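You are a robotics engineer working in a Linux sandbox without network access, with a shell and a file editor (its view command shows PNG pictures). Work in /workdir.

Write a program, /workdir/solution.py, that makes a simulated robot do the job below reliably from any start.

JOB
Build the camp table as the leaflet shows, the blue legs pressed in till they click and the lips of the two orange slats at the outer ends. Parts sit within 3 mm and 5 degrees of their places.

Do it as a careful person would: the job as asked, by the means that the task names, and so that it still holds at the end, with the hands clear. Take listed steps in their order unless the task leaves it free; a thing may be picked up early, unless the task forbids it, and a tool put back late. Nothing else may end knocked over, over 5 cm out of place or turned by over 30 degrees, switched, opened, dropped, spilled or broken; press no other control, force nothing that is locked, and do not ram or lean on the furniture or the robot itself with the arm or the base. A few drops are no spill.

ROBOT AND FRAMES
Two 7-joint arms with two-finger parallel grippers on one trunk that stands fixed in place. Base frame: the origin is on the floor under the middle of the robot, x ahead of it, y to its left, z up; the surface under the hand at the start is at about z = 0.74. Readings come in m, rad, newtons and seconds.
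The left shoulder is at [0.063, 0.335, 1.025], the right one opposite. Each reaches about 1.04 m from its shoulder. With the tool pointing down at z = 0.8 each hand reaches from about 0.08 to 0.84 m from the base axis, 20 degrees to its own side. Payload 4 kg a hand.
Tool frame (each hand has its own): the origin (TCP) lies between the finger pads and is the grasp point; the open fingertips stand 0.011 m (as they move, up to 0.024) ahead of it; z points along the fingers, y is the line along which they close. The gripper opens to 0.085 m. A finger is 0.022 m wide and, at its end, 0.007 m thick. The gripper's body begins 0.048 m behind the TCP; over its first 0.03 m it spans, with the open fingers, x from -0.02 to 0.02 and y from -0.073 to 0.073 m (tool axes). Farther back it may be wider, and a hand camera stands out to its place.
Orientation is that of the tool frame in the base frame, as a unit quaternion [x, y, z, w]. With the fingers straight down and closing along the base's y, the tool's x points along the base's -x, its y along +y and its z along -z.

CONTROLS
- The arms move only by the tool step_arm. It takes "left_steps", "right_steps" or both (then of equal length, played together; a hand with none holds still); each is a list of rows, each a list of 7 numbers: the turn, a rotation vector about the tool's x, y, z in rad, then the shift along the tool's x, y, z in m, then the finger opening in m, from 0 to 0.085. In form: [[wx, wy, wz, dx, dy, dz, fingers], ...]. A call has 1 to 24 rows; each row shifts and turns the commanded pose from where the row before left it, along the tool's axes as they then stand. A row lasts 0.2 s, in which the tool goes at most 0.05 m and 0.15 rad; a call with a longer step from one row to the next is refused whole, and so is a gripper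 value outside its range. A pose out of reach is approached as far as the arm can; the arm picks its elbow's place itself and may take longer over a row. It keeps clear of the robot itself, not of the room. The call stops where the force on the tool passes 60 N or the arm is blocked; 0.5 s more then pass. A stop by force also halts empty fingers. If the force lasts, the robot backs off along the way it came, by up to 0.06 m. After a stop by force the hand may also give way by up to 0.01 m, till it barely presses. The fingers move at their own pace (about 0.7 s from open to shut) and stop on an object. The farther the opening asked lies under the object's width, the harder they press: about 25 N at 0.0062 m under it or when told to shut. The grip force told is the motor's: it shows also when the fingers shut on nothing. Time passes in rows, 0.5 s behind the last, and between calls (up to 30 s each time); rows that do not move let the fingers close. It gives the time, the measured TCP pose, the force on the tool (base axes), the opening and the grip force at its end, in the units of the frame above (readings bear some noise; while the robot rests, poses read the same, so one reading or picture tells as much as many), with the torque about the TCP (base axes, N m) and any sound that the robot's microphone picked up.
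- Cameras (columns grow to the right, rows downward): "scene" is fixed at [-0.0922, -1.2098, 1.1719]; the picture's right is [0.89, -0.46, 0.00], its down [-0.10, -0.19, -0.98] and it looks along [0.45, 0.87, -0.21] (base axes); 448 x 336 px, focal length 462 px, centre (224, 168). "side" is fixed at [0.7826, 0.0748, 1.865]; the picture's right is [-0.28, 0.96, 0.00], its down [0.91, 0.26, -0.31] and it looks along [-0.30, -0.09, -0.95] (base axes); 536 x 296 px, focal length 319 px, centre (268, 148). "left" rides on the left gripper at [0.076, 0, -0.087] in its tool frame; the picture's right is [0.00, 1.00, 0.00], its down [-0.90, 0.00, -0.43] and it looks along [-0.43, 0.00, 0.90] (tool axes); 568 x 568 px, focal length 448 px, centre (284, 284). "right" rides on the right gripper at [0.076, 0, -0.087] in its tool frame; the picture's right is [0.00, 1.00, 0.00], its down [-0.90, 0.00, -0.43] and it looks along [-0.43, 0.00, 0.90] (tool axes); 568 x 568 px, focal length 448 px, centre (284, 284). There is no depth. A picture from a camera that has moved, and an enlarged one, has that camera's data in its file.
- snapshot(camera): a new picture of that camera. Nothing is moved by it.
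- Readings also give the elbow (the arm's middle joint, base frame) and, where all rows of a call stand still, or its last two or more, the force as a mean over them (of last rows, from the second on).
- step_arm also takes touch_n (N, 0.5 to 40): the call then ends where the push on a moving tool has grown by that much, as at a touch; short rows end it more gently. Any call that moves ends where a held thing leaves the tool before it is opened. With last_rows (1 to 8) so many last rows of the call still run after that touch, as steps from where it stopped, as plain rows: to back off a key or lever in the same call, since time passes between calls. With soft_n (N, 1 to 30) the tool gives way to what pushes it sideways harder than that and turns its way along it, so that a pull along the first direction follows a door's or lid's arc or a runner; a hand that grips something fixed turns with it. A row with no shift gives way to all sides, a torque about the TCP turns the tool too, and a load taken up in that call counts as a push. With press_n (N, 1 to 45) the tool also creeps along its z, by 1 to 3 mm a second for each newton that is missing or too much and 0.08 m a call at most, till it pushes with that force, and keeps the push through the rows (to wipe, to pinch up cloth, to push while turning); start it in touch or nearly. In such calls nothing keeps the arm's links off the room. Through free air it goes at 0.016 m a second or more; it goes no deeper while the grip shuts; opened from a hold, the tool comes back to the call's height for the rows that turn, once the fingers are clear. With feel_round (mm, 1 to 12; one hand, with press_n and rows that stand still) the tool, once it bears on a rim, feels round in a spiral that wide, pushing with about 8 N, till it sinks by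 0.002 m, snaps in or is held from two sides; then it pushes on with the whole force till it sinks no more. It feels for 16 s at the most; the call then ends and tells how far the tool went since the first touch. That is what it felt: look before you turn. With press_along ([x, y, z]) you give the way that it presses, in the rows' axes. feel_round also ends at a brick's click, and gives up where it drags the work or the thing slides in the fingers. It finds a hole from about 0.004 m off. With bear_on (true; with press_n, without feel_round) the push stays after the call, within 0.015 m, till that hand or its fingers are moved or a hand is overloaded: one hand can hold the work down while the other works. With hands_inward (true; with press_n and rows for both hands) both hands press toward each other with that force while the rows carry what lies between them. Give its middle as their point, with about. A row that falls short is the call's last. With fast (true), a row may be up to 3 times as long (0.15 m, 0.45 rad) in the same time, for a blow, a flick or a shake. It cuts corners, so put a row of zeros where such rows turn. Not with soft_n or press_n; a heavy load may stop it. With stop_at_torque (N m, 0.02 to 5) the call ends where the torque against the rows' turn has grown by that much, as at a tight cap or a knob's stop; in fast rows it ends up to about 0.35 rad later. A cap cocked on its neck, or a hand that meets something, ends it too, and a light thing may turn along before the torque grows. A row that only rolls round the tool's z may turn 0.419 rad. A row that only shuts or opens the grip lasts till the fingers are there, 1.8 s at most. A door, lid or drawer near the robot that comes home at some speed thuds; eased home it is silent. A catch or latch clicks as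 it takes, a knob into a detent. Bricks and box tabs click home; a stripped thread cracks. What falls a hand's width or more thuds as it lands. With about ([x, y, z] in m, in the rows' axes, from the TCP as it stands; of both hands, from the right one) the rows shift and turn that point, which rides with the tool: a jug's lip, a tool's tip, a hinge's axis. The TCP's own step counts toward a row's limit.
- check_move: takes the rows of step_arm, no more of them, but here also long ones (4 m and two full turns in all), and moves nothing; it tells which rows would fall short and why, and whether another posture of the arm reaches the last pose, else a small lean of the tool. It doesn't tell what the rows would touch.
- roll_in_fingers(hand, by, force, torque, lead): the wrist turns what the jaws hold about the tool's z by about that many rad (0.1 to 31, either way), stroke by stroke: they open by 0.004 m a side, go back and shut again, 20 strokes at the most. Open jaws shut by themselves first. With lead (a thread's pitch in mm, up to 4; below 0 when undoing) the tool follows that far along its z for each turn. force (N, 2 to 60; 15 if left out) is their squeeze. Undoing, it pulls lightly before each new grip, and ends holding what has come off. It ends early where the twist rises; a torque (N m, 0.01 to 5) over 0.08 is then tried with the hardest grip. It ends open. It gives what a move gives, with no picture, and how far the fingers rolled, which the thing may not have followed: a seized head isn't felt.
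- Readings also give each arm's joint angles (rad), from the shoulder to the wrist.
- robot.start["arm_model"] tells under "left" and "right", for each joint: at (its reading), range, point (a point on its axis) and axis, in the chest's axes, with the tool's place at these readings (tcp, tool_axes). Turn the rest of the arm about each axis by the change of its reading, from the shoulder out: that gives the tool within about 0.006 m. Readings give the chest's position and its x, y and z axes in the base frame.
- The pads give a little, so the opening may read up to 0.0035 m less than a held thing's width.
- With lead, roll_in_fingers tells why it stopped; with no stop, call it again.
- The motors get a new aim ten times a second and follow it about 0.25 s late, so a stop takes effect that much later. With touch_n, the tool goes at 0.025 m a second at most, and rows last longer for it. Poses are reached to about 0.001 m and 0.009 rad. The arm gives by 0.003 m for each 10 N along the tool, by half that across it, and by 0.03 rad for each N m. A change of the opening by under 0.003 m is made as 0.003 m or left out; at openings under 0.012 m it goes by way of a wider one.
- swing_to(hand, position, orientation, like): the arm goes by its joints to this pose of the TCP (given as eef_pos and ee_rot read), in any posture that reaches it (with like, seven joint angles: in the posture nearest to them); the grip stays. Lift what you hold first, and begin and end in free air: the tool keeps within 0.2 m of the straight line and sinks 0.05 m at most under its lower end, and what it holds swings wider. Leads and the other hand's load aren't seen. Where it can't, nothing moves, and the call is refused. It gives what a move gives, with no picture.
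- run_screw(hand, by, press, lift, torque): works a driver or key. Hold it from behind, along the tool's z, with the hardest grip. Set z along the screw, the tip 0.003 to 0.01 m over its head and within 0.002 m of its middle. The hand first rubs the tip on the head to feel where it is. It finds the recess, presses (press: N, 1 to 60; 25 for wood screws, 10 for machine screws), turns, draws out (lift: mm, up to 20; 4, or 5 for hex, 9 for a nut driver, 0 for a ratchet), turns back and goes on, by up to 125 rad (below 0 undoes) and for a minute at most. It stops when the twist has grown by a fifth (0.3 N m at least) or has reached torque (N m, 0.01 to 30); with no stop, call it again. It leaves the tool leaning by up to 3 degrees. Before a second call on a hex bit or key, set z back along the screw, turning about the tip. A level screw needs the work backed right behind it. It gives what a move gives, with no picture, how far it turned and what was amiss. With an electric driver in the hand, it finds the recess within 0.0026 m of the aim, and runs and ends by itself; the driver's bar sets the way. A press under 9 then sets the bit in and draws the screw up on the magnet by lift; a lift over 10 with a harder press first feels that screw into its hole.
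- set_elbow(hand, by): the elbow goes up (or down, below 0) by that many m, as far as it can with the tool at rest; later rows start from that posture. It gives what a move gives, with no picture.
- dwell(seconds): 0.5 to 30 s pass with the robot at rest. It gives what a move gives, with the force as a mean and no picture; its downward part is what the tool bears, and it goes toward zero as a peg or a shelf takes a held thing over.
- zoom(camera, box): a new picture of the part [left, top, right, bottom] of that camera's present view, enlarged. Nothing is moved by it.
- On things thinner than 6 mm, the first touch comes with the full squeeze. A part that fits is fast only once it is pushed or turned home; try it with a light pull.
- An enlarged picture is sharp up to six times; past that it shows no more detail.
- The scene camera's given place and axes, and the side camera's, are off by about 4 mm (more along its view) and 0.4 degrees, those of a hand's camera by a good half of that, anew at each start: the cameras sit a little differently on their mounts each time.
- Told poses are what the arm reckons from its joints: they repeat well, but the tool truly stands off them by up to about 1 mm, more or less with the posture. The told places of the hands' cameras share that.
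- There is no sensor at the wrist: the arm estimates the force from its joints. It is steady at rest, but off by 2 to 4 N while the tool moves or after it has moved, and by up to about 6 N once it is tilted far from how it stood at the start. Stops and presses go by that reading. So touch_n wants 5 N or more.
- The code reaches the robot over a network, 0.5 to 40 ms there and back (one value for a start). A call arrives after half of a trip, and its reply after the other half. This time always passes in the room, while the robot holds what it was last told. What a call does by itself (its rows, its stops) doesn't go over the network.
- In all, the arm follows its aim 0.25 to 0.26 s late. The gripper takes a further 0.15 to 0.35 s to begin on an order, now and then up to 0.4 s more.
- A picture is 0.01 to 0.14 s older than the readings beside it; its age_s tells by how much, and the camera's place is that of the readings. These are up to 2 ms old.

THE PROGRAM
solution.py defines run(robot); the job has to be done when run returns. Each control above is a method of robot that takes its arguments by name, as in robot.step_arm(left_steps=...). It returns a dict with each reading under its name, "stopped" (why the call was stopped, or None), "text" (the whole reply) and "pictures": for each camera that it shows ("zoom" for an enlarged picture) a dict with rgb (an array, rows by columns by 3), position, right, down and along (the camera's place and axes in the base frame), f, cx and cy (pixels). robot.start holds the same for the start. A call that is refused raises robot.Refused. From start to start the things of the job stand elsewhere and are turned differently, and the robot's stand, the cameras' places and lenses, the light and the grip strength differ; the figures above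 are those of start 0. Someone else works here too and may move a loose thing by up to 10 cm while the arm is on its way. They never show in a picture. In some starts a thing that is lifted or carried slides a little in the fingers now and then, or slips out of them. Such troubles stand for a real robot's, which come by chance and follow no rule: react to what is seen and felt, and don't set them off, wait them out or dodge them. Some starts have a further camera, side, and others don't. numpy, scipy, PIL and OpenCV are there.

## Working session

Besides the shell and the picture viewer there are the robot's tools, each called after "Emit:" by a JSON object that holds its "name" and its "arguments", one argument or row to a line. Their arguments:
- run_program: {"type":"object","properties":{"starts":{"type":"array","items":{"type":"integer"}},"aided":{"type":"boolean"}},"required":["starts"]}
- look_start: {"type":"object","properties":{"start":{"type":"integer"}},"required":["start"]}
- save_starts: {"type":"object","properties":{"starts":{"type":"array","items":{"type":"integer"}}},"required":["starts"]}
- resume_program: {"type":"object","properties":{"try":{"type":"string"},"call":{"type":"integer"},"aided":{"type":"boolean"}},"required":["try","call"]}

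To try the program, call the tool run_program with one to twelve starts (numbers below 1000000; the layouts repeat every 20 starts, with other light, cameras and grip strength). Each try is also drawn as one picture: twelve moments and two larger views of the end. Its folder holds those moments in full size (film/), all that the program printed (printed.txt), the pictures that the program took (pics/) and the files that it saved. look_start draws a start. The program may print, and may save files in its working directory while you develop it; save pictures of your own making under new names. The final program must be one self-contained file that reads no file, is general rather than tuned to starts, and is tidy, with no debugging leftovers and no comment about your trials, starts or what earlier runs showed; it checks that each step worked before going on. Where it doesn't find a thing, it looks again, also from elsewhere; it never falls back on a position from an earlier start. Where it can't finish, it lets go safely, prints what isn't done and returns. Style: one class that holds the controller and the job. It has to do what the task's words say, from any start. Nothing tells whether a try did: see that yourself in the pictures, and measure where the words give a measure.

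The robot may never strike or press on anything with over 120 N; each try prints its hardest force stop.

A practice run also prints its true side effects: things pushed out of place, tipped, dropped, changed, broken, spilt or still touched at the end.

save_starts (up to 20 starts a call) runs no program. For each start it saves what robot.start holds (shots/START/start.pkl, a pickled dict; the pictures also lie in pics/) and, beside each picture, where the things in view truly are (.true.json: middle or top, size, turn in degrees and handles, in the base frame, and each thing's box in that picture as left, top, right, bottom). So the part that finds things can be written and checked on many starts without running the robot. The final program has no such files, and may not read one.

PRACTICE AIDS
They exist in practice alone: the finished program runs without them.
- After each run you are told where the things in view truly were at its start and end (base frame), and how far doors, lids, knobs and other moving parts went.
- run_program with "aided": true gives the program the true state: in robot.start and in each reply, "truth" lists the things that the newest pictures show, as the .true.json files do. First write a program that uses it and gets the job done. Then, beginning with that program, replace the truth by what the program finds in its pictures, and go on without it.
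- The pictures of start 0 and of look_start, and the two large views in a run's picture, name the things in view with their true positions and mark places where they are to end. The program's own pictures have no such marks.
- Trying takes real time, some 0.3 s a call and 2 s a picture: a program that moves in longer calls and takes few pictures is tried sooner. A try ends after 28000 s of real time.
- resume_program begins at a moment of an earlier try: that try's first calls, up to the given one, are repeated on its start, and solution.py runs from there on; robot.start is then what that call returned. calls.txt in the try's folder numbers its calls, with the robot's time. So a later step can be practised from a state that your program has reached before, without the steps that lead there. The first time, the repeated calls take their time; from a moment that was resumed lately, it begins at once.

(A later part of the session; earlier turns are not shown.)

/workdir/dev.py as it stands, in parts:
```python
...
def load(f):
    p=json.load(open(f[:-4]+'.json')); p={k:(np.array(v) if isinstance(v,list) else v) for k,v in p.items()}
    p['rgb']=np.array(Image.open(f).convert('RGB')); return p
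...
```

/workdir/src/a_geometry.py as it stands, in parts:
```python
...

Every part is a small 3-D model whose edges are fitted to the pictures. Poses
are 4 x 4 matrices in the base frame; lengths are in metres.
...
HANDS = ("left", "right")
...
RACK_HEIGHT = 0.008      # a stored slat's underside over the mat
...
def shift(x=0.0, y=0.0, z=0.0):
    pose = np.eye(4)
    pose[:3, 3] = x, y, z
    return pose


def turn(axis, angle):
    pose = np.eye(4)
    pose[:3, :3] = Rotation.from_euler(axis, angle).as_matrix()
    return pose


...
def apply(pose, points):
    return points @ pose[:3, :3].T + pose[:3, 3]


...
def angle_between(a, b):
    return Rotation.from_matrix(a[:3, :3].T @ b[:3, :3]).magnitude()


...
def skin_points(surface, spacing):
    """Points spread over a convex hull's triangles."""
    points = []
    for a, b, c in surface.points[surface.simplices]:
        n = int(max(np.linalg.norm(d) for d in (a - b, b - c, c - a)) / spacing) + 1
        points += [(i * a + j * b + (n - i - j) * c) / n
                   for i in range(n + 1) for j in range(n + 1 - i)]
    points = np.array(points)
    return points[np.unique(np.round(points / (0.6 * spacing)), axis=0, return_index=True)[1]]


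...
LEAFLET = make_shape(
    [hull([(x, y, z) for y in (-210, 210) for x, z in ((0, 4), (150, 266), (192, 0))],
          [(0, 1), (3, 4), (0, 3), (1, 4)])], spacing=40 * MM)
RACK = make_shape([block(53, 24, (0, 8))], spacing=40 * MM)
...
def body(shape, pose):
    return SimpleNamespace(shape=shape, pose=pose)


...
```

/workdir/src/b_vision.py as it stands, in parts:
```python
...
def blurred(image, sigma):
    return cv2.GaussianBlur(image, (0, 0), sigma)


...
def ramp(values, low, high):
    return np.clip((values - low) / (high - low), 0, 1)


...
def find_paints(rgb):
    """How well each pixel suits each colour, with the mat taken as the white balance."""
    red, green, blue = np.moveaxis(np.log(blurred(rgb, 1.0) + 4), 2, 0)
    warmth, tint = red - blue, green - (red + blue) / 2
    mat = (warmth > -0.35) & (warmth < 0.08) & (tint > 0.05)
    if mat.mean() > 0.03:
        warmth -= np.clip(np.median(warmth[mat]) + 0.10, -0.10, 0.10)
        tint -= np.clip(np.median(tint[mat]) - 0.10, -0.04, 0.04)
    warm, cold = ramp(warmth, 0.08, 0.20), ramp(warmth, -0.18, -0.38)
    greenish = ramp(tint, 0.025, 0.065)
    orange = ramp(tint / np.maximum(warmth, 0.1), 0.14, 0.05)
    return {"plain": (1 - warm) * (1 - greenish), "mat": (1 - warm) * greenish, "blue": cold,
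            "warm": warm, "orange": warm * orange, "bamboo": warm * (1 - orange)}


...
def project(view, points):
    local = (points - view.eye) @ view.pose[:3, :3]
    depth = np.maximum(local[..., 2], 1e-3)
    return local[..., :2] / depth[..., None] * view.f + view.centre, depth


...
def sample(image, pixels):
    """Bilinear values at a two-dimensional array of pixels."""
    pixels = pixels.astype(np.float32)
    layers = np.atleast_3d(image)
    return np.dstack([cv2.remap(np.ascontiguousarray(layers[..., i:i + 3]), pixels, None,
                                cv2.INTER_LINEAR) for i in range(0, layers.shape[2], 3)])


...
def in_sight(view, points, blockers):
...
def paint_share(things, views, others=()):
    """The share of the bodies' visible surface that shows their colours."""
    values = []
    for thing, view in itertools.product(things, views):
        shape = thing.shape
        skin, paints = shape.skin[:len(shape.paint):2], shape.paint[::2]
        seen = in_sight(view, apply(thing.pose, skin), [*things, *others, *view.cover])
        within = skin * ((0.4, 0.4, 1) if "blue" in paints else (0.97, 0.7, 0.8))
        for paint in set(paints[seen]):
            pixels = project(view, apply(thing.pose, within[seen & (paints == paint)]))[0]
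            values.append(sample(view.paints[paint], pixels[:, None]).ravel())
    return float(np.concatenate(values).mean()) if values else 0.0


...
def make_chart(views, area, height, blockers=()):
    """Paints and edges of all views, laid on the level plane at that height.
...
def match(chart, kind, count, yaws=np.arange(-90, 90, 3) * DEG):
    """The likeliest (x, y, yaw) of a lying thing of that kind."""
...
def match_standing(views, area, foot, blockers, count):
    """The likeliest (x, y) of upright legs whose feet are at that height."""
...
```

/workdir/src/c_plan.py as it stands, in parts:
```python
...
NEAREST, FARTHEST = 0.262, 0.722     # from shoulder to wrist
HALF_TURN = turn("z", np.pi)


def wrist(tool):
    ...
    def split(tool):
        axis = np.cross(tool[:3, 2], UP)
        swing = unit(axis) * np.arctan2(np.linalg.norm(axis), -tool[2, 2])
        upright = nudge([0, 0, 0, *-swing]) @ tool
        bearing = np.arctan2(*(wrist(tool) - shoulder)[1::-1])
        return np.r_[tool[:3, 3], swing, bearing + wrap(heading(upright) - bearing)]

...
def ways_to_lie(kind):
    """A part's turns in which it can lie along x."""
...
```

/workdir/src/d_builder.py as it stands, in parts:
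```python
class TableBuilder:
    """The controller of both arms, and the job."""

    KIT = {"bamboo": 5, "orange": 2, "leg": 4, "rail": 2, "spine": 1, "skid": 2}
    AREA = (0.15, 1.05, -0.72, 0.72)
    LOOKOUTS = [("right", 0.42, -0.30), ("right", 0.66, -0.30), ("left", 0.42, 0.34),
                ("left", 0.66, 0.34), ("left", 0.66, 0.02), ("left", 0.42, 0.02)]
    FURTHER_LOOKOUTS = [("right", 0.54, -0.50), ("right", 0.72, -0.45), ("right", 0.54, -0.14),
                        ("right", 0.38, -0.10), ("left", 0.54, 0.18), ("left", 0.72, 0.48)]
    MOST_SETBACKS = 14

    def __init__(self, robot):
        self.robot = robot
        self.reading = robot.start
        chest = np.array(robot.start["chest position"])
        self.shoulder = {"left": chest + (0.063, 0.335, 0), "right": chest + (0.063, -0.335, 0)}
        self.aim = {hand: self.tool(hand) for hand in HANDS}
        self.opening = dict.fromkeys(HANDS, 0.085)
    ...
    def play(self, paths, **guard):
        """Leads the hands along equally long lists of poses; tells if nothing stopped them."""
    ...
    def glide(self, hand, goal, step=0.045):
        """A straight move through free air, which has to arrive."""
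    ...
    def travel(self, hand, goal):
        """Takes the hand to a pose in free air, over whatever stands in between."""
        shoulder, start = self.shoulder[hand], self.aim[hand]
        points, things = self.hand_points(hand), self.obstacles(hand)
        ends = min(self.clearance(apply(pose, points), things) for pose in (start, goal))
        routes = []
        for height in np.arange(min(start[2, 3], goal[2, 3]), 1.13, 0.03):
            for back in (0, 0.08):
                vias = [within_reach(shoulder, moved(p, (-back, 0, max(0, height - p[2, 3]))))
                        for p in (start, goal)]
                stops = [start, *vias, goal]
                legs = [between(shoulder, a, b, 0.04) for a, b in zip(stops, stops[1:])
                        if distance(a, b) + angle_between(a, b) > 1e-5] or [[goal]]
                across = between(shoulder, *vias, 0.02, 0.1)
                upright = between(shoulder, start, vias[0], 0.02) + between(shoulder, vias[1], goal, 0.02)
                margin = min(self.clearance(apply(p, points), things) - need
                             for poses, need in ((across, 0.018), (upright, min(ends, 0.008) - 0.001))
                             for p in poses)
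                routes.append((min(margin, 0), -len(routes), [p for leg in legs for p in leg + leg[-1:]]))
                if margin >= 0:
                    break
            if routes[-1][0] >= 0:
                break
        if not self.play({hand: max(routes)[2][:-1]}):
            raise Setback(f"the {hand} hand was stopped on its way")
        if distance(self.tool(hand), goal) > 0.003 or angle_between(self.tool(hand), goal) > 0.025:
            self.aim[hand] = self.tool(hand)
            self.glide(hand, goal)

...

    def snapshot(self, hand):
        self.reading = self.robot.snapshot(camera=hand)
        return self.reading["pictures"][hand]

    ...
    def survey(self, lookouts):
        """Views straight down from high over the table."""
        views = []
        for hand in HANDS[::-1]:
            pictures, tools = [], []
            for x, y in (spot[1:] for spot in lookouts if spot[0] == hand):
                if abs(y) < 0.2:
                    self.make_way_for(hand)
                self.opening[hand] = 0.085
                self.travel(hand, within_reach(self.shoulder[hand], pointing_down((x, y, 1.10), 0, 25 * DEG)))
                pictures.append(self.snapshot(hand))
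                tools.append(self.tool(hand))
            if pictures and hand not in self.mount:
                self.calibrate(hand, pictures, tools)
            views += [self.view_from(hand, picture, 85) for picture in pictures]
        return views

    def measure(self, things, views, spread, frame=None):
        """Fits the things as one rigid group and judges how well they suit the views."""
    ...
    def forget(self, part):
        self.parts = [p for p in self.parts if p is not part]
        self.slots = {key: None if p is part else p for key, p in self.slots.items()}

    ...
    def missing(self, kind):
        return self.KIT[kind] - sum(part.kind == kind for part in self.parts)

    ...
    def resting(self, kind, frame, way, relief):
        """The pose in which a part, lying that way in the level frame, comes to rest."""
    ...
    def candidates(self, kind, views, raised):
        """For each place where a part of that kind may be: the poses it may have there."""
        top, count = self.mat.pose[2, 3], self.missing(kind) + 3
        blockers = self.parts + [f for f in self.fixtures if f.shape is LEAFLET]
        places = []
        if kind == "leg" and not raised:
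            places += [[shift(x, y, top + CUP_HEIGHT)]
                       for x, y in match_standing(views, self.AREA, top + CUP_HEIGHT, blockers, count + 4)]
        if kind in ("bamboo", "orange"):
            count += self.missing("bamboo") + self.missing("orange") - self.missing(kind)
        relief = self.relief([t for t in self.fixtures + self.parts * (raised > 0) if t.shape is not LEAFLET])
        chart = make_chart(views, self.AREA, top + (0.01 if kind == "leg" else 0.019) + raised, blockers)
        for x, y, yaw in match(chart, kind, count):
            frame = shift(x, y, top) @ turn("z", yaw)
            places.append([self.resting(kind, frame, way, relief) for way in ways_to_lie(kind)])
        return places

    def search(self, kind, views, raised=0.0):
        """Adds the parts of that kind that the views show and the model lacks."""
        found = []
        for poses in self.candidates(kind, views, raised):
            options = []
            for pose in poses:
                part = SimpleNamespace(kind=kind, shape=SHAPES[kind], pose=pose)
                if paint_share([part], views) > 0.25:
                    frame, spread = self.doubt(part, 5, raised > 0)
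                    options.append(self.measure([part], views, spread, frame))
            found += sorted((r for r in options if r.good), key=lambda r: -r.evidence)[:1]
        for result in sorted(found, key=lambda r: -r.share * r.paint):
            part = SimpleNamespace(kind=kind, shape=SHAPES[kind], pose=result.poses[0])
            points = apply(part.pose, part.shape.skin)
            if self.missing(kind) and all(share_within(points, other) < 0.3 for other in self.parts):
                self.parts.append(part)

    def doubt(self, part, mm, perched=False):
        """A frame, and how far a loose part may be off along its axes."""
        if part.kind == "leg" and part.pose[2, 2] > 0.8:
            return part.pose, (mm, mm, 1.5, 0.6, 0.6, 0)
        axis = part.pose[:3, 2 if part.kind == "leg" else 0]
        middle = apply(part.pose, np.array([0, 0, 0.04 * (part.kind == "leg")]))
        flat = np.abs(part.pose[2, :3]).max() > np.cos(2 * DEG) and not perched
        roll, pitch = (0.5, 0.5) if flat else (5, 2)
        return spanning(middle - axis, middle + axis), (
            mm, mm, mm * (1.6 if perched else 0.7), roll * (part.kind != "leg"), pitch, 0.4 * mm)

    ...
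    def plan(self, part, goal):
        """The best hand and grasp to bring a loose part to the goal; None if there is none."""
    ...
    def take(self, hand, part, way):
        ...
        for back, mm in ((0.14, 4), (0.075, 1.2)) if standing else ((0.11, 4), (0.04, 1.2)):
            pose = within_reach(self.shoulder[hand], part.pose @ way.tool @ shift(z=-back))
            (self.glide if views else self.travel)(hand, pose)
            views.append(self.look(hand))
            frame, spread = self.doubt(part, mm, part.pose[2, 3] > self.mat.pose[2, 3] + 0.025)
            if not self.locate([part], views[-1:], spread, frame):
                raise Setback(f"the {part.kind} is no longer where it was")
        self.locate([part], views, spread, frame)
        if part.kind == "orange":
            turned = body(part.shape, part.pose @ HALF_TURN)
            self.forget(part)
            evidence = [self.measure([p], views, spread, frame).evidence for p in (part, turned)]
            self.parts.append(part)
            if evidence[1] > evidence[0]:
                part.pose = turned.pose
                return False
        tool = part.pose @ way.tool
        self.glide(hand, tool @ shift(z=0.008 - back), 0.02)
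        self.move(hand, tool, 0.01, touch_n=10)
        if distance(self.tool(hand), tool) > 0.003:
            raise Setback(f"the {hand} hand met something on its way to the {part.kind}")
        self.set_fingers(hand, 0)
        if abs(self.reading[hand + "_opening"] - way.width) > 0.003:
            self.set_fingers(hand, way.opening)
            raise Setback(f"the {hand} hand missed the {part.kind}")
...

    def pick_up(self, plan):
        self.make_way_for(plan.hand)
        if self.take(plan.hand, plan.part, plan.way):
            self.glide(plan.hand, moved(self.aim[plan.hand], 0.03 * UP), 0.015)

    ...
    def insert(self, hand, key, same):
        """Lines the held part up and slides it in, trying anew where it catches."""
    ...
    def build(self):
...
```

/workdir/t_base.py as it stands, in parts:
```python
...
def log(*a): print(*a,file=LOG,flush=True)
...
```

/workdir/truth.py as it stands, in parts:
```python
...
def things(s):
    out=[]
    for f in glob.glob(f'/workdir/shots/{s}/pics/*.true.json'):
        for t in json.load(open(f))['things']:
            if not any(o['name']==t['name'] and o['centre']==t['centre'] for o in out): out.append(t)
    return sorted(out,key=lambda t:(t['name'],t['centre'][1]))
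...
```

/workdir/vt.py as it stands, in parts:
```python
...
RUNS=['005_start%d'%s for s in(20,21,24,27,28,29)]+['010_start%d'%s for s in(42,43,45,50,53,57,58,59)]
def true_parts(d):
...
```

View /workdir/tmp/a.png

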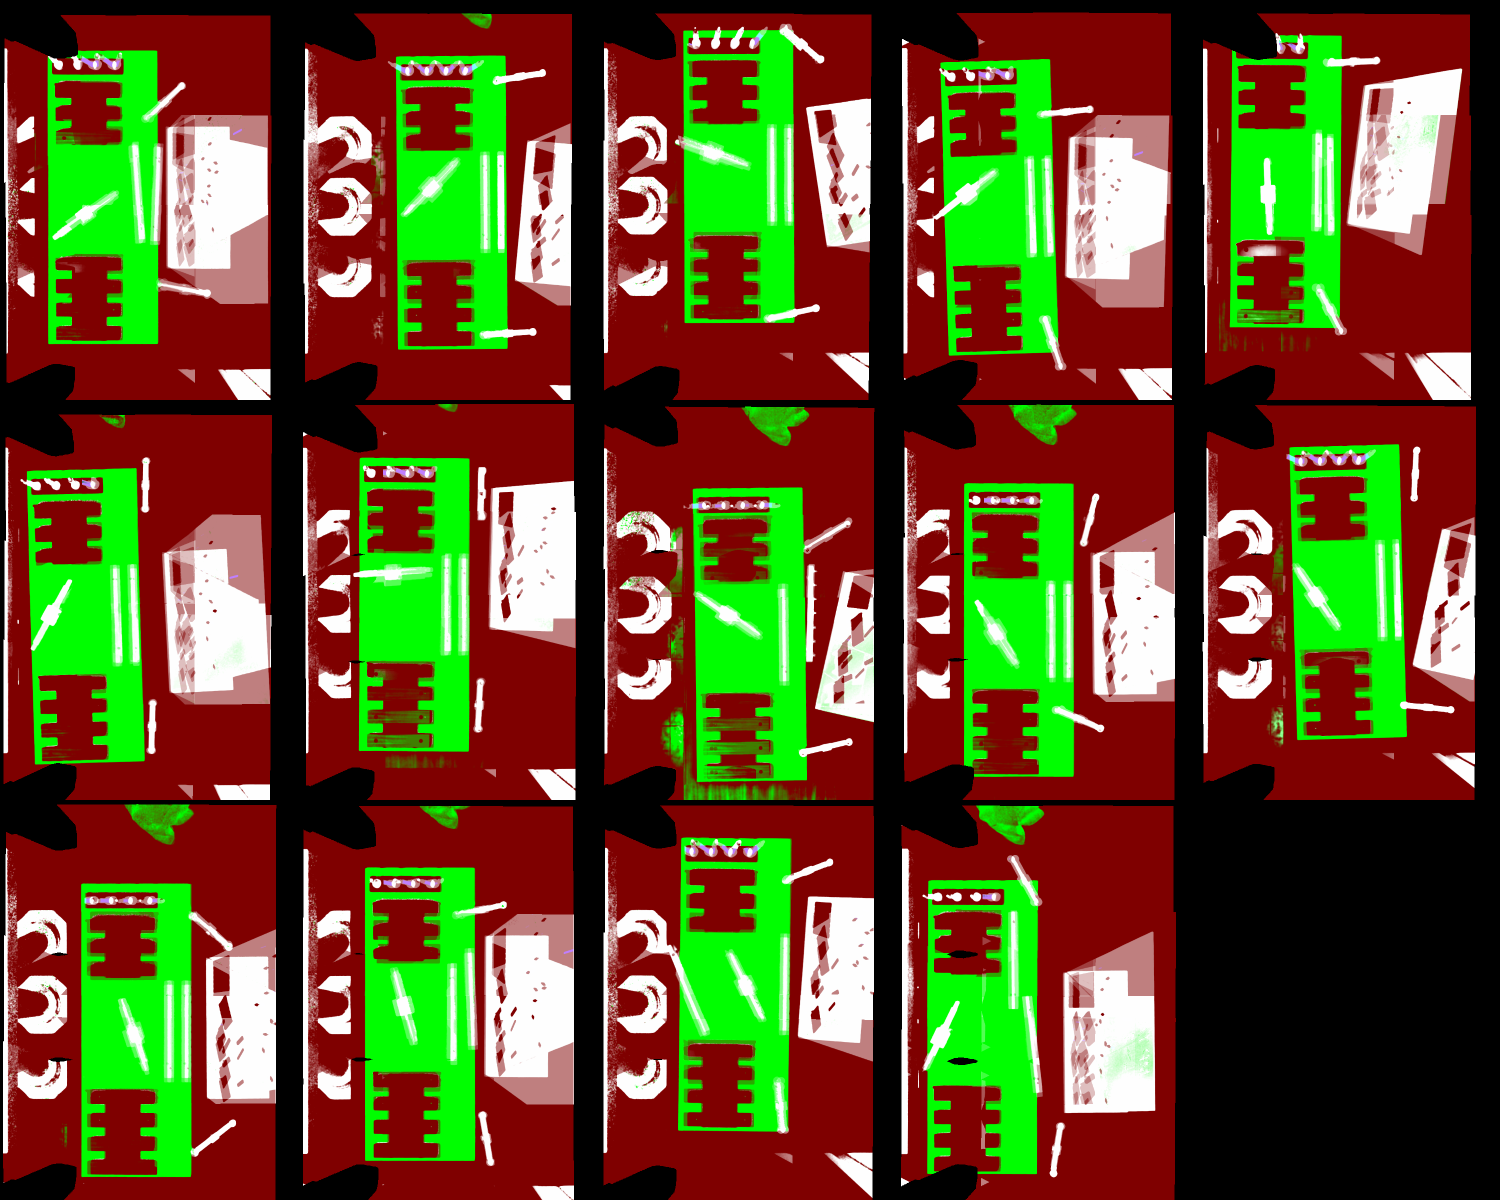

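```bash
cd /workdir; cat > tmp/d5.py <<'E'
import sys; sys.path.insert(0,'/workdir'); sys.path.insert(0,'/workdir/tmp')
from d2 import *
for d in RUNS:
    V=survey(d); P=true_parts(d); out={}
    for k,loc in (('bamboo',(0.03,0,.006)),('orange',(0.03,0,.006)),('rail',(.021,0,.009)),('spine',(0,0,.012)),('skid',(0.035,0,.01))):
        c=[]
        for p in P:
            if p.kind!=k or p.tilt>45: continue
            for v in V:
                pt=apply(p.pose,np.array([loc]))
                if in_sight(v,pt,v.cover)[0]:
                    c.append(sample(blurred(v.rgb,1),project(v,pt)[0][None]).ravel())
        c=np.array(c); o=np.argsort(c.sum(1)); out[k]=(c[o[0]].round().astype(int).tolist(),c[o[-1]].round().astype(int).tolist())
    m=[np.median(v.rgb[v.paints['mat']>.9],axis=0).astype(int).tolist() for v in (V[0],V[-1])]
    print(d[4:],'mat',*m,*[f'{k[:2]} {a} {b}'.replace(', ',',') for k,(a,b) in out.items()])
E
python tmp/d5.py
```

```text
start20 mat [137, 160, 151] [108, 127, 120] ba [97,79,49] [255,255,214] or [131,69,35] [233,199,170] ra [162,168,174] [255,255,255] sp [131,135,141] [131,135,141] sk [63,64,68] [90,93,99]
start21 mat [124, 141, 133] [148, 172, 168] ba [118,90,57] [255,251,200] or [231,129,75] [254,176,112] ra [156,156,163] [254,255,255] sp [81,81,86] [152,154,168] sk [68,68,76] [121,120,127]
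start24 mat [134, 154, 153] [118, 135, 127] ba [193,158,112] [255,253,218] or [241,127,59] [221,181,167] ra [114,114,125] [255,255,254] sp [39,36,37] [186,181,191] sk [47,45,51] [80,80,91]
start27 mat [117, 136, 130] [103, 121, 117] ba [91,72,46] [255,241,191] or [91,58,47] [255,175,116] ra [165,166,176] [255,255,254] sp [92,92,100] [214,216,231] sk [68,69,74] [162,162,174]
start28 mat [127, 148, 136] [170, 191, 175] ba [109,88,55] [254,255,215] or [236,130,68] [255,235,211] ra [121,123,123] [255,255,255] sp [120,122,126] [206,203,205] sk [71,71,74] [227,230,236]
start29 mat [122, 136, 130] [130, 149, 145] ba [139,105,68] [255,249,196] or [255,173,120] [254,201,169] ra [196,191,201] [255,254,254] sp [121,118,126] [121,118,126] sk [67,68,73] [153,149,158]
start42 mat [139, 154, 143] [113, 132, 129] ba [123,93,57] [254,254,219] or [126,60,27] [254,216,172] ra [187,182,189] [255,255,255] sp [68,65,67] [208,210,227] sk [84,81,85] [168,162,168]
start43 mat [155, 169, 156] [171, 193, 183] ba [240,191,123] [255,255,216] or [247,138,67] [255,232,192] ra [108,102,102] [255,255,255] sp [119,113,117] [144,137,141] sk [53,50,54] [95,90,95]
start45 mat [136, 162, 160] [146, 165, 158] ba [184,158,110] [252,255,213] or [151,78,38] [254,194,151] ra [120,125,133] [240,255,255] sp [62,66,74] [172,181,197] sk [35,38,43] [114,112,119]
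start50 mat [136, 148, 138] [151, 170, 162] ba [211,164,105] [255,238,191] or [236,157,101] [251,175,126] ra [161,156,162] [255,255,255] sp [107,102,107] [121,114,119] sk [73,71,74] [75,74,81]
start53 mat [138, 157, 146] [135, 152, 149] ba [240,193,129] [255,254,199] or [209,102,43] [254,200,148] ra [109,108,110] [254,254,254] sp [79,80,83] [168,164,171] sk [28,29,31] [93,91,97]
start57 mat [124, 144, 139] [125, 147, 144] ba [121,96,61] [252,229,182] or [163,86,48] [253,183,143] ra [181,186,198] [245,248,249] sp [92,94,102] [111,112,123] sk [65,67,75] [127,129,141]
start58 mat [129, 148, 142] [118, 137, 132] ba [160,132,90] [254,227,168] or [244,135,73] [255,210,185] ra [153,155,163] [254,254,254] sp [78,79,85] [161,160,172] sk [55,56,62] [130,132,139]
start59 mat [100, 121, 115] [121, 144, 141] ba [206,176,116] [254,242,199] or [174,91,40] [238,192,160] ra [101,107,111] [255,254,255] sp [134,142,150] [134,142,150] sk [68,70,78] [138,145,154]
```

```bash
cd /workdir; python - <<'E'
import re
def sub(f,a,b,n=1):
    s=open(f).read(); assert s.count(a)>=1,(f,a); s=s.replace(a,b) if n==0 else s.replace(a,b,n); open(f,'w').write(s)
V='src/b_vision.py'; B='src/d_builder.py'; G='src/a_geometry.py'; C='src/c_plan.py'
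sub(V,'''    red, green, blue = np.moveaxis(np.log(blurred(rgb, 1.0) + 4), 2, 0)
    warmth, tint = red - blue, green - (red + blue) / 2
    mat = (warmth > -0.35) & (warmth < 0.08) & (tint > 0.05)
    if mat.mean() > 0.03:
        warmth -= np.clip(np.median(warmth[mat]) + 0.10, -0.10, 0.10)
        tint -= np.clip(np.median(tint[mat]) - 0.10, -0.04, 0.04)
    warm, cold = ramp(warmth, 0.08, 0.20), ramp(warmth, -0.18, -0.38)
''','''    red, green, blue = np.moveaxis(np.log(blurred(rgb, 1.0) + 4), 2, 0)
    warmth, tint = red - blue, green - (red + blue) / 2
    mat = (warmth > -0.35) & (warmth < 0.08) & (tint > 0.05)
    glare = ramp(red, np.log(239), np.log(256))
    if mat.mean() > 0.03:
        warmth -= (1 - glare) * np.clip(np.median(warmth[mat]) + 0.10, -0.10, 0.10)
        tint -= (1 - glare) * np.clip(np.median(tint[mat]) - 0.10, -0.04, 0.04)
    warm, cold = ramp(warmth + 0.04 * glare, 0.08, 0.20), ramp(warmth, -0.18, -0.38)
''')
sub(V,'''"mat": (1 - warm) * greenish,''','''"mat": (1 - warm) * greenish * (1 - glare),''')
# facing-weighted paint
sub(G,'''    """Points spread over a convex hull's triangles."""
    points = []
    for a, b, c in surface.points[surface.simplices]:
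        n = int(max(np.linalg.norm(d) for d in (a - b, b - c, c - a)) / spacing) + 1
        points += [(i * a + j * b + (n - i - j) * c) / n
                   for i in range(n + 1) for j in range(n + 1 - i)]
''','''    """Points spread over a convex hull's triangles."""
    points = []
    for a, b, c in surface.points[surface.simplices]:
        n = int(max(np.linalg.norm(d) for d in (a - b, b - c, c - a)) / spacing) + 1
        points += [(i * a + j * b + (n - i - j) * c) / n
                   for i in range(n + 1) for j in range(n + 1 - i)]
''')
sub(V,'''        within = skin * ((0.4, 0.4, 1) if "blue" in paints else (0.97, 0.7, 0.8))
''','''        within = skin * (0.97, 0.7, 0.8)
        if "blue" in paints:
            within = skin * (0.4, 0.4, 1)
            seen &= skin[:, 2] > 0.025
''')
sub(B,'''    LOOKOUTS = [("right", 0.42, -0.30), ("right", 0.66, -0.30), ("left", 0.42, 0.34),
                ("left", 0.66, 0.34), ("left", 0.66, 0.02), ("left", 0.42, 0.02)]
    FURTHER_LOOKOUTS = [("right", 0.54, -0.50), ("right", 0.72, -0.45), ("right", 0.54, -0.14),
                        ("right", 0.38, -0.10), ("left", 0.54, 0.18), ("left", 0.72, 0.48)]
''','''    LOOKOUTS = [(0.38, -0.24), (0.64, -0.24), (0.64, -0.48), (0.38, -0.48),
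                (0.38, 0.24), (0.38, 0.0), (0.64, 0.0), (0.64, 0.24), (0.51, 0.46)]
    FURTHER_LOOKOUTS = [(0.50, -0.12), (0.74, -0.36), (0.50, -0.36), (0.50, -0.60),
                        (0.50, 0.12), (0.74, 0.12), (0.72, 0.40), (0.36, 0.48)]
''')
sub(B,'''            for x, y in (spot[1:] for spot in lookouts if spot[0] == hand):
''','''            for x, y in (spot for spot in lookouts if (spot[1] < 0) == (hand == "right")):
''')
sub(B,'''        top, count = self.mat.pose[2, 3], self.missing(kind) + 3
''','''        top, count = self.mat.pose[2, 3], self.missing(kind) + 3
        corners = apply(self.mat.pose, self.mat.shape.corners)
        low, high = corners.min(axis=0), corners.max(axis=0)
        area = (low[0] - 0.03, high[0] + 0.22, low[1] - 0.12, high[1] + 0.12)
''')
sub(B,'''match_standing(views, self.AREA, top''','''match_standing(views, area, top''')
sub(B,'''        chart = make_chart(views, self.AREA, top + (0.01 if kind == "leg" else 0.019) + raised, blockers)
        for x, y, yaw in match(chart, kind, count):
            frame = shift(x, y, top) @ turn("z", yaw)
            places.append([self.resting(kind, frame, way, relief) for way in ways_to_lie(kind)])
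''','''        if kind in ("bamboo", "orange") and not any(f.shape is RACK for f in self.fixtures):
            relief += RACK_HEIGHT
        chart = make_chart(views, area, top + (0.01 if kind == "leg" else 0.019) + raised, blockers)
        for x, y, yaw in match(chart, kind, count):
            frame = shift(x, y, top) @ turn("z", yaw)
            places.append([self.resting(kind, frame, way, relief) for way in ways_to_lie(kind)])
''')
sub(B,'''                    options.append(self.measure([part], views, spread, frame))
            found += sorted((r for r in options if r.good), key=lambda r: -r.evidence)[:1]
        for result in sorted(found, key=lambda r: -r.share * r.paint):
''','''                    result = self.measure([part], views, spread, frame)
                    result.evidence *= 1 if pose[2, 2] > 0.7 else 0.6 if kind == "orange" else 0.9
                    options += [result] * bool(result.good and result.share > 0.36 and result.count > 200)
            found += sorted(options, key=lambda r: -r.evidence)[:1]
        for result in sorted(found, key=lambda r: -r.evidence):
''')
sub(B,'''            mm, mm, mm * (1.6 if perched else 0.7), roll''','''            mm, mm, mm * (1.6 if perched else 0.4), roll''')
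E
python tmp/d2.py 010_start42 010_start43 010_start45 010_start58 005_start28
```

```text
FURTHER
010_start42 t 20 mat [0.491 0.011 0.756] [0.333 0.882] top 0.7555 site [0.45  0.023] missing ['leg']
    bamboo (0,-1,-0|0/0 s0.76 p1.00) (1,-1,1|0/0 s0.88 p0.99) (-1,-1,5|0/0 s0.67 p0.98) (-1,-1,4|0/0 s0.64 p0.93) (1,-0,1|0/0 s0.77 p0.97) | false: s0.51 p0.91 n368
    orange (1,-1,0|0/0 s0.61 p0.83 lip-1) (-2,-0,0|0/0 s0.79 p1.00 lip-1) 
    leg (-3,0,1|0/0 s0.49 p0.72) (-2,-0,1|0/0 s0.47 p0.64) | false: s0.38 p0.37 n188
    rail (1,-1,0|0/0 s0.58 p0.87) (0,-2,1|1/0 s0.54 p0.82) | false: s0.29 p0.76 n484
    spine (-0,-1,3|0/0 s0.52 p0.92) | false: s0.25 p0.61 n1501
    skid (1,-1,1|0/0 s0.58 p0.78) (-2,-0,-0|90/90 s0.44 p0.78) 
FURTHER
010_start43 t 19 mat [0.602 0.105 0.756] [0.336 0.882] top 0.7563 site [0.531 0.113] missing ['leg']
    bamboo (-1,1,1|0/0 s0.90 p1.00) (-1,1,4|0/0 s0.57 p0.98) (-1,1,1|0/0 s0.82 p0.98) (-1,0,2|0/0 s0.57 p0.94) (-1,1,1|0/0 s0.72 p1.00) | false: s0.50 p0.82 n482
    orange (-1,0,2|0/0 s0.69 p0.70 lip-1) (-1,2,5|0/0 s0.59 p0.69 lip-1) | false: s0.37 p0.61 n978
    leg (-3,3,-0|0/0 s0.62 p0.63) (-4,3,1|1/0 s0.56 p0.61) (-2,4,1|0/0 s0.57 p0.50) | false: s0.32 p0.38 n470
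    rail (-1,0,1|0/0 s0.70 p0.80) (-10,-2,12|180/90 s0.44 p0.96) | false: s0.44 p0.96 n437
    spine (-1,0,1|1/0 s0.59 p0.92) | false: s0.24 p0.55 n631
    skid (-4,2,1|6/6 s0.56 p0.69) (-1,0,0|6/7 s0.67 p0.76) | false: s0.22 p0.60 n589
FURTHER
010_start45 t 23 mat [0.505 0.091 0.754] [0.33  0.882] top 0.7542 site [0.45  0.101] missing ['leg']
    bamboo (-3,-0,-3|0/0 s0.66 p0.99) (-3,-0,-3|0/0 s0.69 p0.99) (-3,-1,-0|0/0 s0.88 p0.99) (-3,-0,-0|0/0 s0.70 p0.89) (-3,-0,-1|0/0 s0.71 p0.93) | false: s0.37 p1.00 n237
    orange (-3,-0,-1|0/0 s0.64 p1.00 lip-1) (-2,-0,3|0/0 s0.66 p0.85 lip-1) | false: s0.35 p0.29 n1022
    leg (-3,-0,-0|1/0 s0.53 p0.66) (-2,0,-1|0/0 s0.50 p0.63) (-2,-1,1|0/0 s0.52 p0.75) | false: s0.47 p0.41 n136
    rail (-3,0,-0|1/0 s0.63 p0.78) (-3,0,-0|1/0 s0.62 p0.83) | false: s0.39 p0.59 n2004
    spine (-3,0,1|1/0 s0.56 p0.92) | false: s0.29 p0.66 n1027
    skid (-3,-1,-0|10/10 s0.66 p0.95) (-3,0,-2|0/0 s0.49 p0.80) | false: s0.36 p0.58 n696
FURTHER
010_start58 t 22 mat [ 0.554 -0.049  0.756] [0.334 0.883] top 0.7555 site [ 0.582 -0.036] missing ['leg']
    bamboo (-2,-1,1|0/0 s0.68 p0.98) (-3,-1,1|0/0 s0.73 p1.00) (-0,-1,1|0/0 s0.62 p0.96) (-2,-1,0|0/0 s0.80 p1.00) (-1,-1,-2|0/0 s0.74 p0.99) | false: s0.30 p0.95 n284
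    orange (-2,-1,1|1/0 s0.59 p0.98 lip-1) (-1,-1,-1|0/0 s0.61 p1.00 lip-1) 
    leg (0,-2,-2|1/0 s0.49 p0.86) (-1,-2,-1|0/0 s0.39 p0.74) (0,-0,-0|0/0 s0.40 p0.59) | false: s0.30 p0.41 n415
    rail (-2,0,-0|0/0 s0.57 p0.80) (-2,-1,2|0/0 s0.61 p0.88) | false: s0.36 p0.86 n760
    spine (-2,-1,1|0/0 s0.52 p0.95) | false: s0.27 p0.61 n839
    skid (-2,0,-1|1/0 s0.51 p0.90) (-0,-1,0|7/7 s0.59 p0.95) | false: s0.50 p0.69 n603
FURTHER
005_start28 t 20 mat [ 0.405 -0.058  0.756] [0.333 0.88 ] top 0.7561 site [ 0.369 -0.048] missing ['leg']
    bamboo (-2,-0,1|0/0 s0.77 p0.94) (-2,1,2|0/0 s0.84 p1.00) (-2,-1,1|0/0 s0.81 p1.00) (-2,-0,1|0/0 s0.88 p0.96) (-2,1,0|0/0 s0.86 p1.00) | false: s0.44 p0.91 n462
    orange (-2,-0,2|1/0 s0.68 p0.77 lip-1) (-2,1,1|0/0 s0.72 p0.65 lip-1) 
    leg (-1,-0,-1|0/0 s0.49 p0.84) (-1,1,0|0/0 s0.48 p0.80) | false: s0.47 p0.40 n234
    rail (-2,0,1|0/0 s0.66 p0.95) (-2,0,0|0/0 s0.66 p0.96) | false: s0.29 p0.83 n265
    spine (-2,-0,-0|1/0 s0.57 p0.99) | false: s0.23 p0.63 n1547
    skid (-2,0,1|0/0 s0.60 p0.93) (-2,1,-5|106/8 s0.49 p0.62) 
```

```bash
cd /workdir; cat > devtail.py <<'E'


# ---- dev only
import pickle, time, traceback
np.set_printoptions(suppress=True, linewidth=250, precision=1)
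DEV = SimpleNamespace(n=0, depth=0, file=None, rec=[], t0=time.time(), b=None)
def log(*a):
    print('%4d %s' % (DEV.n, ' ' * DEV.depth), *a, file=DEV.file, flush=True)
def ps(p):
    r = Rotation.from_matrix(p[:3, :3]).as_euler('xyz', degrees=True)
    return '[%.1f %.1f %.1f|%.1f %.1f %.1f]' % (*p[:3, 3] * 1000, *r)
def brief(x):
    if isinstance(x, np.ndarray): return ps(x) if x.shape == (4, 4) else str(x * 1000)
    if isinstance(x, SimpleNamespace):
        if hasattr(x, 'kind'): return x.kind + ps(x.pose)
        if hasattr(x, 'way'): return 'plan(%s %.1f %s)' % (x.hand, x.cost, brief(x.way))
        if hasattr(x, 'opening'): return 'way' + ps(x.tool) + '%.0f' % (x.opening * 1000)
        return '.'
    if isinstance(x, (list, tuple)):
        return '%d items' % len(x) if isinstance(x, list) else '(' + ','.join(map(brief, x)) + ')'
    return '%.4g' % x if isinstance(x, float) else str(x)
class Rec:
    def __init__(s, r):
        s.r = r; s.start = r.start; s.Refused = r.Refused
        DEV.rec.append(('start', {}, {k: v for k, v in r.start.items() if k != 'pictures'}))
    def __getattr__(s, name):
        def f(**k):
            try: r = getattr(s.r, name)(**k)
            except s.Refused as e:
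                DEV.rec.append((name, k, str(e))); log('REFUSED', name, e); raise
            DEV.n += 1
            DEV.rec.append((name, k, {a: v for a, v in r.items() if a != 'pictures'}))
            if name != 'snapshot':
                for h in HANDS:
                    if h + '_steps' in k or k.get('hand') == h:
                        p = shift(*r[h + '_eef_pos']); p[:3, :3] = Rotation.from_quat(r[h + '_ee_rot']).as_matrix()
                        log('>', h[0], len(k.get(h + '_steps', [])), ps(p), 'F', np.array(r[h + '_contact_force']), 'w %.1f' % (r[h + '_opening'] * 1000), 'q7 %.2f' % r[h + '_joint angles'][6], r['stopped'] or '', r.get('heard') or '')
            else: log('> pic', k['camera'])
            return r
        return f
def traced(name):
    m = getattr(TableBuilder, name)
    def f(self, *a, **k):
        log(name, *map(brief, a), '' if name != 'fill' else 't=%.0f clock=%.0f' % (time.time() - DEV.t0, self.reading['clock'])); DEV.depth += 1
        try: r = m(self, *a, **k)
        except Setback as e:
            log('SETBACK', e) if not hasattr(e, 'told') else None; e.told = 1; raise
        finally: DEV.depth -= 1
        if r is not None and not isinstance(r, list): log(name, '=', brief(r))
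        if name in ('explore', 'review'):
            for p in self.parts: log('   ', brief(p), [k for k, v in self.slots.items() if v is p] or '')
            log('    mat', ps(self.mat.pose), [ps(f.pose) for f in self.fixtures if f.shape is LEAFLET])
        return r
    setattr(TableBuilder, name, f)
for _n in 'explore review fill take set_down lay_aside shift_aside hand_over insert line_up feed bear_down press_on confirm square_up let_go withdraw'.split():
    if hasattr(TableBuilder, _n): traced(_n)
_measure = TableBuilder.measure
def measure_(self, things, views, spread, *a, **k):
    r = _measure(self, things, views, spread, *a, **k)
    d = (r.poses[0] - things[0].pose)[:3, 3] * 1000
    log('fit', things[0].kind + ('+%d' % (len(things) - 1) if len(things) > 1 else ''), 'v%d' % len(views), ps(r.poses[0]), 'd', d, '%.1f' % np.degrees(angle_between(r.poses[0], things[0].pose)), 'n%d s%.2f p%.2f' % (r.count, r.share, r.paint), '' if r.good else 'BAD')
    if hasattr(DEV, 'hook'): DEV.hook(self, things, views, r)
    return r
TableBuilder.measure = measure_
def run(robot, name='log.txt'):
    DEV.file = open(name, 'w')
    try:
        DEV.b = TableBuilder(Rec(robot)); DEV.b.build()
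    except Exception:
        log(traceback.format_exc()); print(traceback.format_exc()[-600:])
    finally:
        log('END t=%.0f' % (time.time() - DEV.t0))
        if name == 'log.txt': pickle.dump(DEV.rec, open('rec.pkl', 'wb'))
E
cat > mk.sh <<'E'
#!/bin/bash
cd /workdir; cat src/*.py devtail.py > solution.py; [ -n "$1" ] && echo "$1" >> solution.py; python -c "import solution"
E
chmod +x mk.sh
cat > replay.py <<'E'
"""replay.py RUN upto [from] : replays a recorded run offline; draws overlays of fits in calls from..upto"""
import sys,pickle,glob
sys.path.insert(0,'/workdir')
from vt import *
exec(open('/workdir/devtail.py').read())
class Done(BaseException): pass
class Mock:
    class Refused(Exception): pass
    def __init__(s,d,upto):
        s.d=d; s.rec=pickle.load(open(d+'/rec.pkl','rb')); s.start=s.rec[0][2]; s.i=0; s.n=0; s.upto=upto
    def __getattr__(s,name):
        def f(**k):
            s.i+=1
            if s.n>=s.upto or s.i>=len(s.rec): raise Done
            nm,kk,r=s.rec[s.i]
            if nm!=name: print('diverged at',s.n,nm,name); raise Done
            if isinstance(r,str): raise s.Refused(r)
            s.n+=1; r=dict(r)
            if name=='snapshot': r['pictures']={k['camera']:load('%s/pics/%03d_%s.png'%(s.d,s.n,k['camera']))}
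            return r
        return f
def rundir(x): return sorted(glob.glob('/workdir/runs/*%s*'%x))[-1]
def replay(d,upto,hook=None):
    if hook: DEV.hook=hook
    try: run(Mock(rundir(d),upto),'/workdir/tmp/replay.txt')
    except Done: pass
    return DEV.b
E
python - <<'E'
exec(open('/workdir/tmp/sub.py').read()) if False else None
open('/workdir/tmp/sub.py','w').write('''def sub(f,a,b,n=1):
    s=open(f).read(); assert s.count(a)>=1,(f,a[:80]); s=s.replace(a,b) if n==0 else s.replace(a,b,n); open(f,'w').write(s)
V='/workdir/src/b_vision.py'; B='/workdir/src/d_builder.py'; G='/workdir/src/a_geometry.py'; C='/workdir/src/c_plan.py'
''')
exec(open('/workdir/tmp/sub.py').read())
sub(B,'''        if part.kind == "orange":
            turned = body(part.shape, part.pose @ HALF_TURN)
            self.forget(part)
            evidence = [self.measure([p], views, spread, frame).evidence for p in (part, turned)]
            self.parts.append(part)
            if evidence[1] > evidence[0]:
                part.pose = turned.pose
                return False
''','''        if not any(self.held.values()) and self.lies_otherwise(part, views):
            self.glide(hand, pose @ shift(z=-0.03))
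            return False
''')
sub(B,'''    def pick_up(self, plan):
''','''    def lies_otherwise(self, part, views):
        """Tells if the part is turned another way than thought, and corrects its pose then."""
        pose = part.pose
        frame, spread = self.doubt(part, 2, True)
        rivals = {"orange": [HALF_TURN], "skid": QUARTER_ROLLS, "rail": QUARTER_ROLLS}.get(part.kind, [])
        results = []
        for rival in [np.eye(4), *rivals] if rivals else ():
            part.pose = pose @ rival
            results.append(self.measure([part], views, spread, frame))
        better = [r for r in results if r.good and r.evidence > 1.1 * results[0].evidence]
        part.pose = max(better, key=lambda r: r.evidence).poses[0] if better else pose
        return bool(better)

    def pick_up(self, plan):
''')
sub(C,'''HALF_TURN = turn("z", np.pi)
''','''HALF_TURN = turn("z", np.pi)
QUARTER_ROLLS = [turn("x", quarters * np.pi / 2) for quarters in (1, 2, 3)]
''')
sub(B,'''        if not self.play({hand: max(routes)[2][:-1]}):''','''        if not self.play({hand: max(routes, key=lambda route: route[0])[1][:-1] or [goal]}):''')
sub(B,'''routes.append((min(margin, 0), -len(routes), [p''','''routes.append((min(margin, 0), [p''')
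E
./mk.sh 'TableBuilder.MOST_SETBACKS = 1'; cat runs/010_start42/calls.txt | head -8
```

```text
1 8.3 s swing_to
2 15.2 s swing_to
3 16.5 s step_arm
4 16.5 s snapshot
5 18.4 s step_arm
6 18.4 s snapshot
7 20.3 s step_arm
8 21.6 s step_arm
```

Emit:
{"name": "run_program", "arguments": {
  "starts": [60]
}}

```text
start 60: the program ran to its end; ended at 17 s after 4 calls; force stops 0; side effects: none; picture: runs/011_start60/film.png
truly, at the start (base frame, m): table spine middle [0.408, 0.043, 0.767], turned -36.0 degrees; black table skid middle [0.699, 0.263, 0.76], turned -78.0 degrees; pegged table rail middle [0.561, -0.023, 0.77], turned -94.0 degrees; black table skid middle [0.641, -0.294, 0.764], turned 48.0 degrees; pegged table rail middle [0.618, -0.018, 0.77], turned -88.0 degrees; bamboo slat middle [0.418, 0.395, 0.769], turned -90.0 degrees; bamboo slat middle [0.418, 0.327, 0.769], turned -90.0 degrees; bamboo slat middle [0.418, 0.259, 0.769], turned -90.0 degrees; bamboo slat middle [0.418, -0.191, 0.769], turned -90.0 degrees; bamboo slat middle [0.418, -0.259, 0.769], turned -90.0 degrees; orange edge slat middle [0.418, 0.191, 0.773], turned -90.0 degrees; orange edge slat middle [0.418, -0.327, 0.773], turned -90.0 degrees; blue table leg middle [0.333, -0.4, 0.813], turned -90.0 degrees; blue table leg middle [0.388, -0.4, 0.813], turned -90.0 degrees; blue table leg middle [0.443, -0.4, 0.813], turned -90.0 degrees; blue table leg middle [0.498, -0.4, 0.813], turned -90.0 degrees
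truly, at the end (base frame, m): table spine middle [0.408, 0.043, 0.767], turned -36.0 degrees; black table skid middle [0.699, 0.263, 0.76], turned -78.0 degrees; pegged table rail middle [0.561, -0.023, 0.77], turned -94.0 degrees; black table skid middle [0.641, -0.294, 0.764], turned 48.0 degrees; pegged table rail middle [0.618, -0.018, 0.77], turned -88.0 degrees; bamboo slat middle [0.418, 0.395, 0.769], turned -90.0 degrees; bamboo slat middle [0.418, 0.327, 0.769], turned -90.0 degrees; bamboo slat middle [0.418, 0.259, 0.769], turned -90.0 degrees; bamboo slat middle [0.418, -0.191, 0.769], turned -90.0 degrees; bamboo slat middle [0.418, -0.259, 0.769], turned -90.0 degrees; orange edge slat middle [0.418, 0.191, 0.773], turned -90.0 degrees; orange edge slat middle [0.418, -0.327, 0.773], turned -90.0 degrees; blue table leg middle [0.333, -0.4, 0.813], turned -90.0 degrees; blue table leg middle [0.388, -0.4, 0.813], turned -90.0 degrees; blue table leg middle [0.443, -0.4, 0.813], turned -90.0 degrees; blue table leg middle [0.498, -0.4, 0.813], turned -90.0 degrees
b.build()
                                      ~~~~~~~~~~~^^
  File "solution.py", line 1744, in build
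    self.explore()
    ~~~~~~~~~~~~^^
  File "solution.py", line 1810, in f
    try: r = m(self, *a, **k)
             ~^^^^^^^^^^^^^^^
  File "solution.py", line 1185, in explore
    views = self.survey(self.LOOKOUTS)
  File "solution.py", line 1030, in survey
    tools.append(self.tool(hand))
                 ~~~~~~~~~^^^^^^
  File "solution.py", line 825, in tool
    pose = shift(*self.reading[hand + "_eef_pos"])
                  ~~~~~~~~~~~~^^^^^^^^^^^^^^^^^^^
KeyError: 'right_eef_pos'
```

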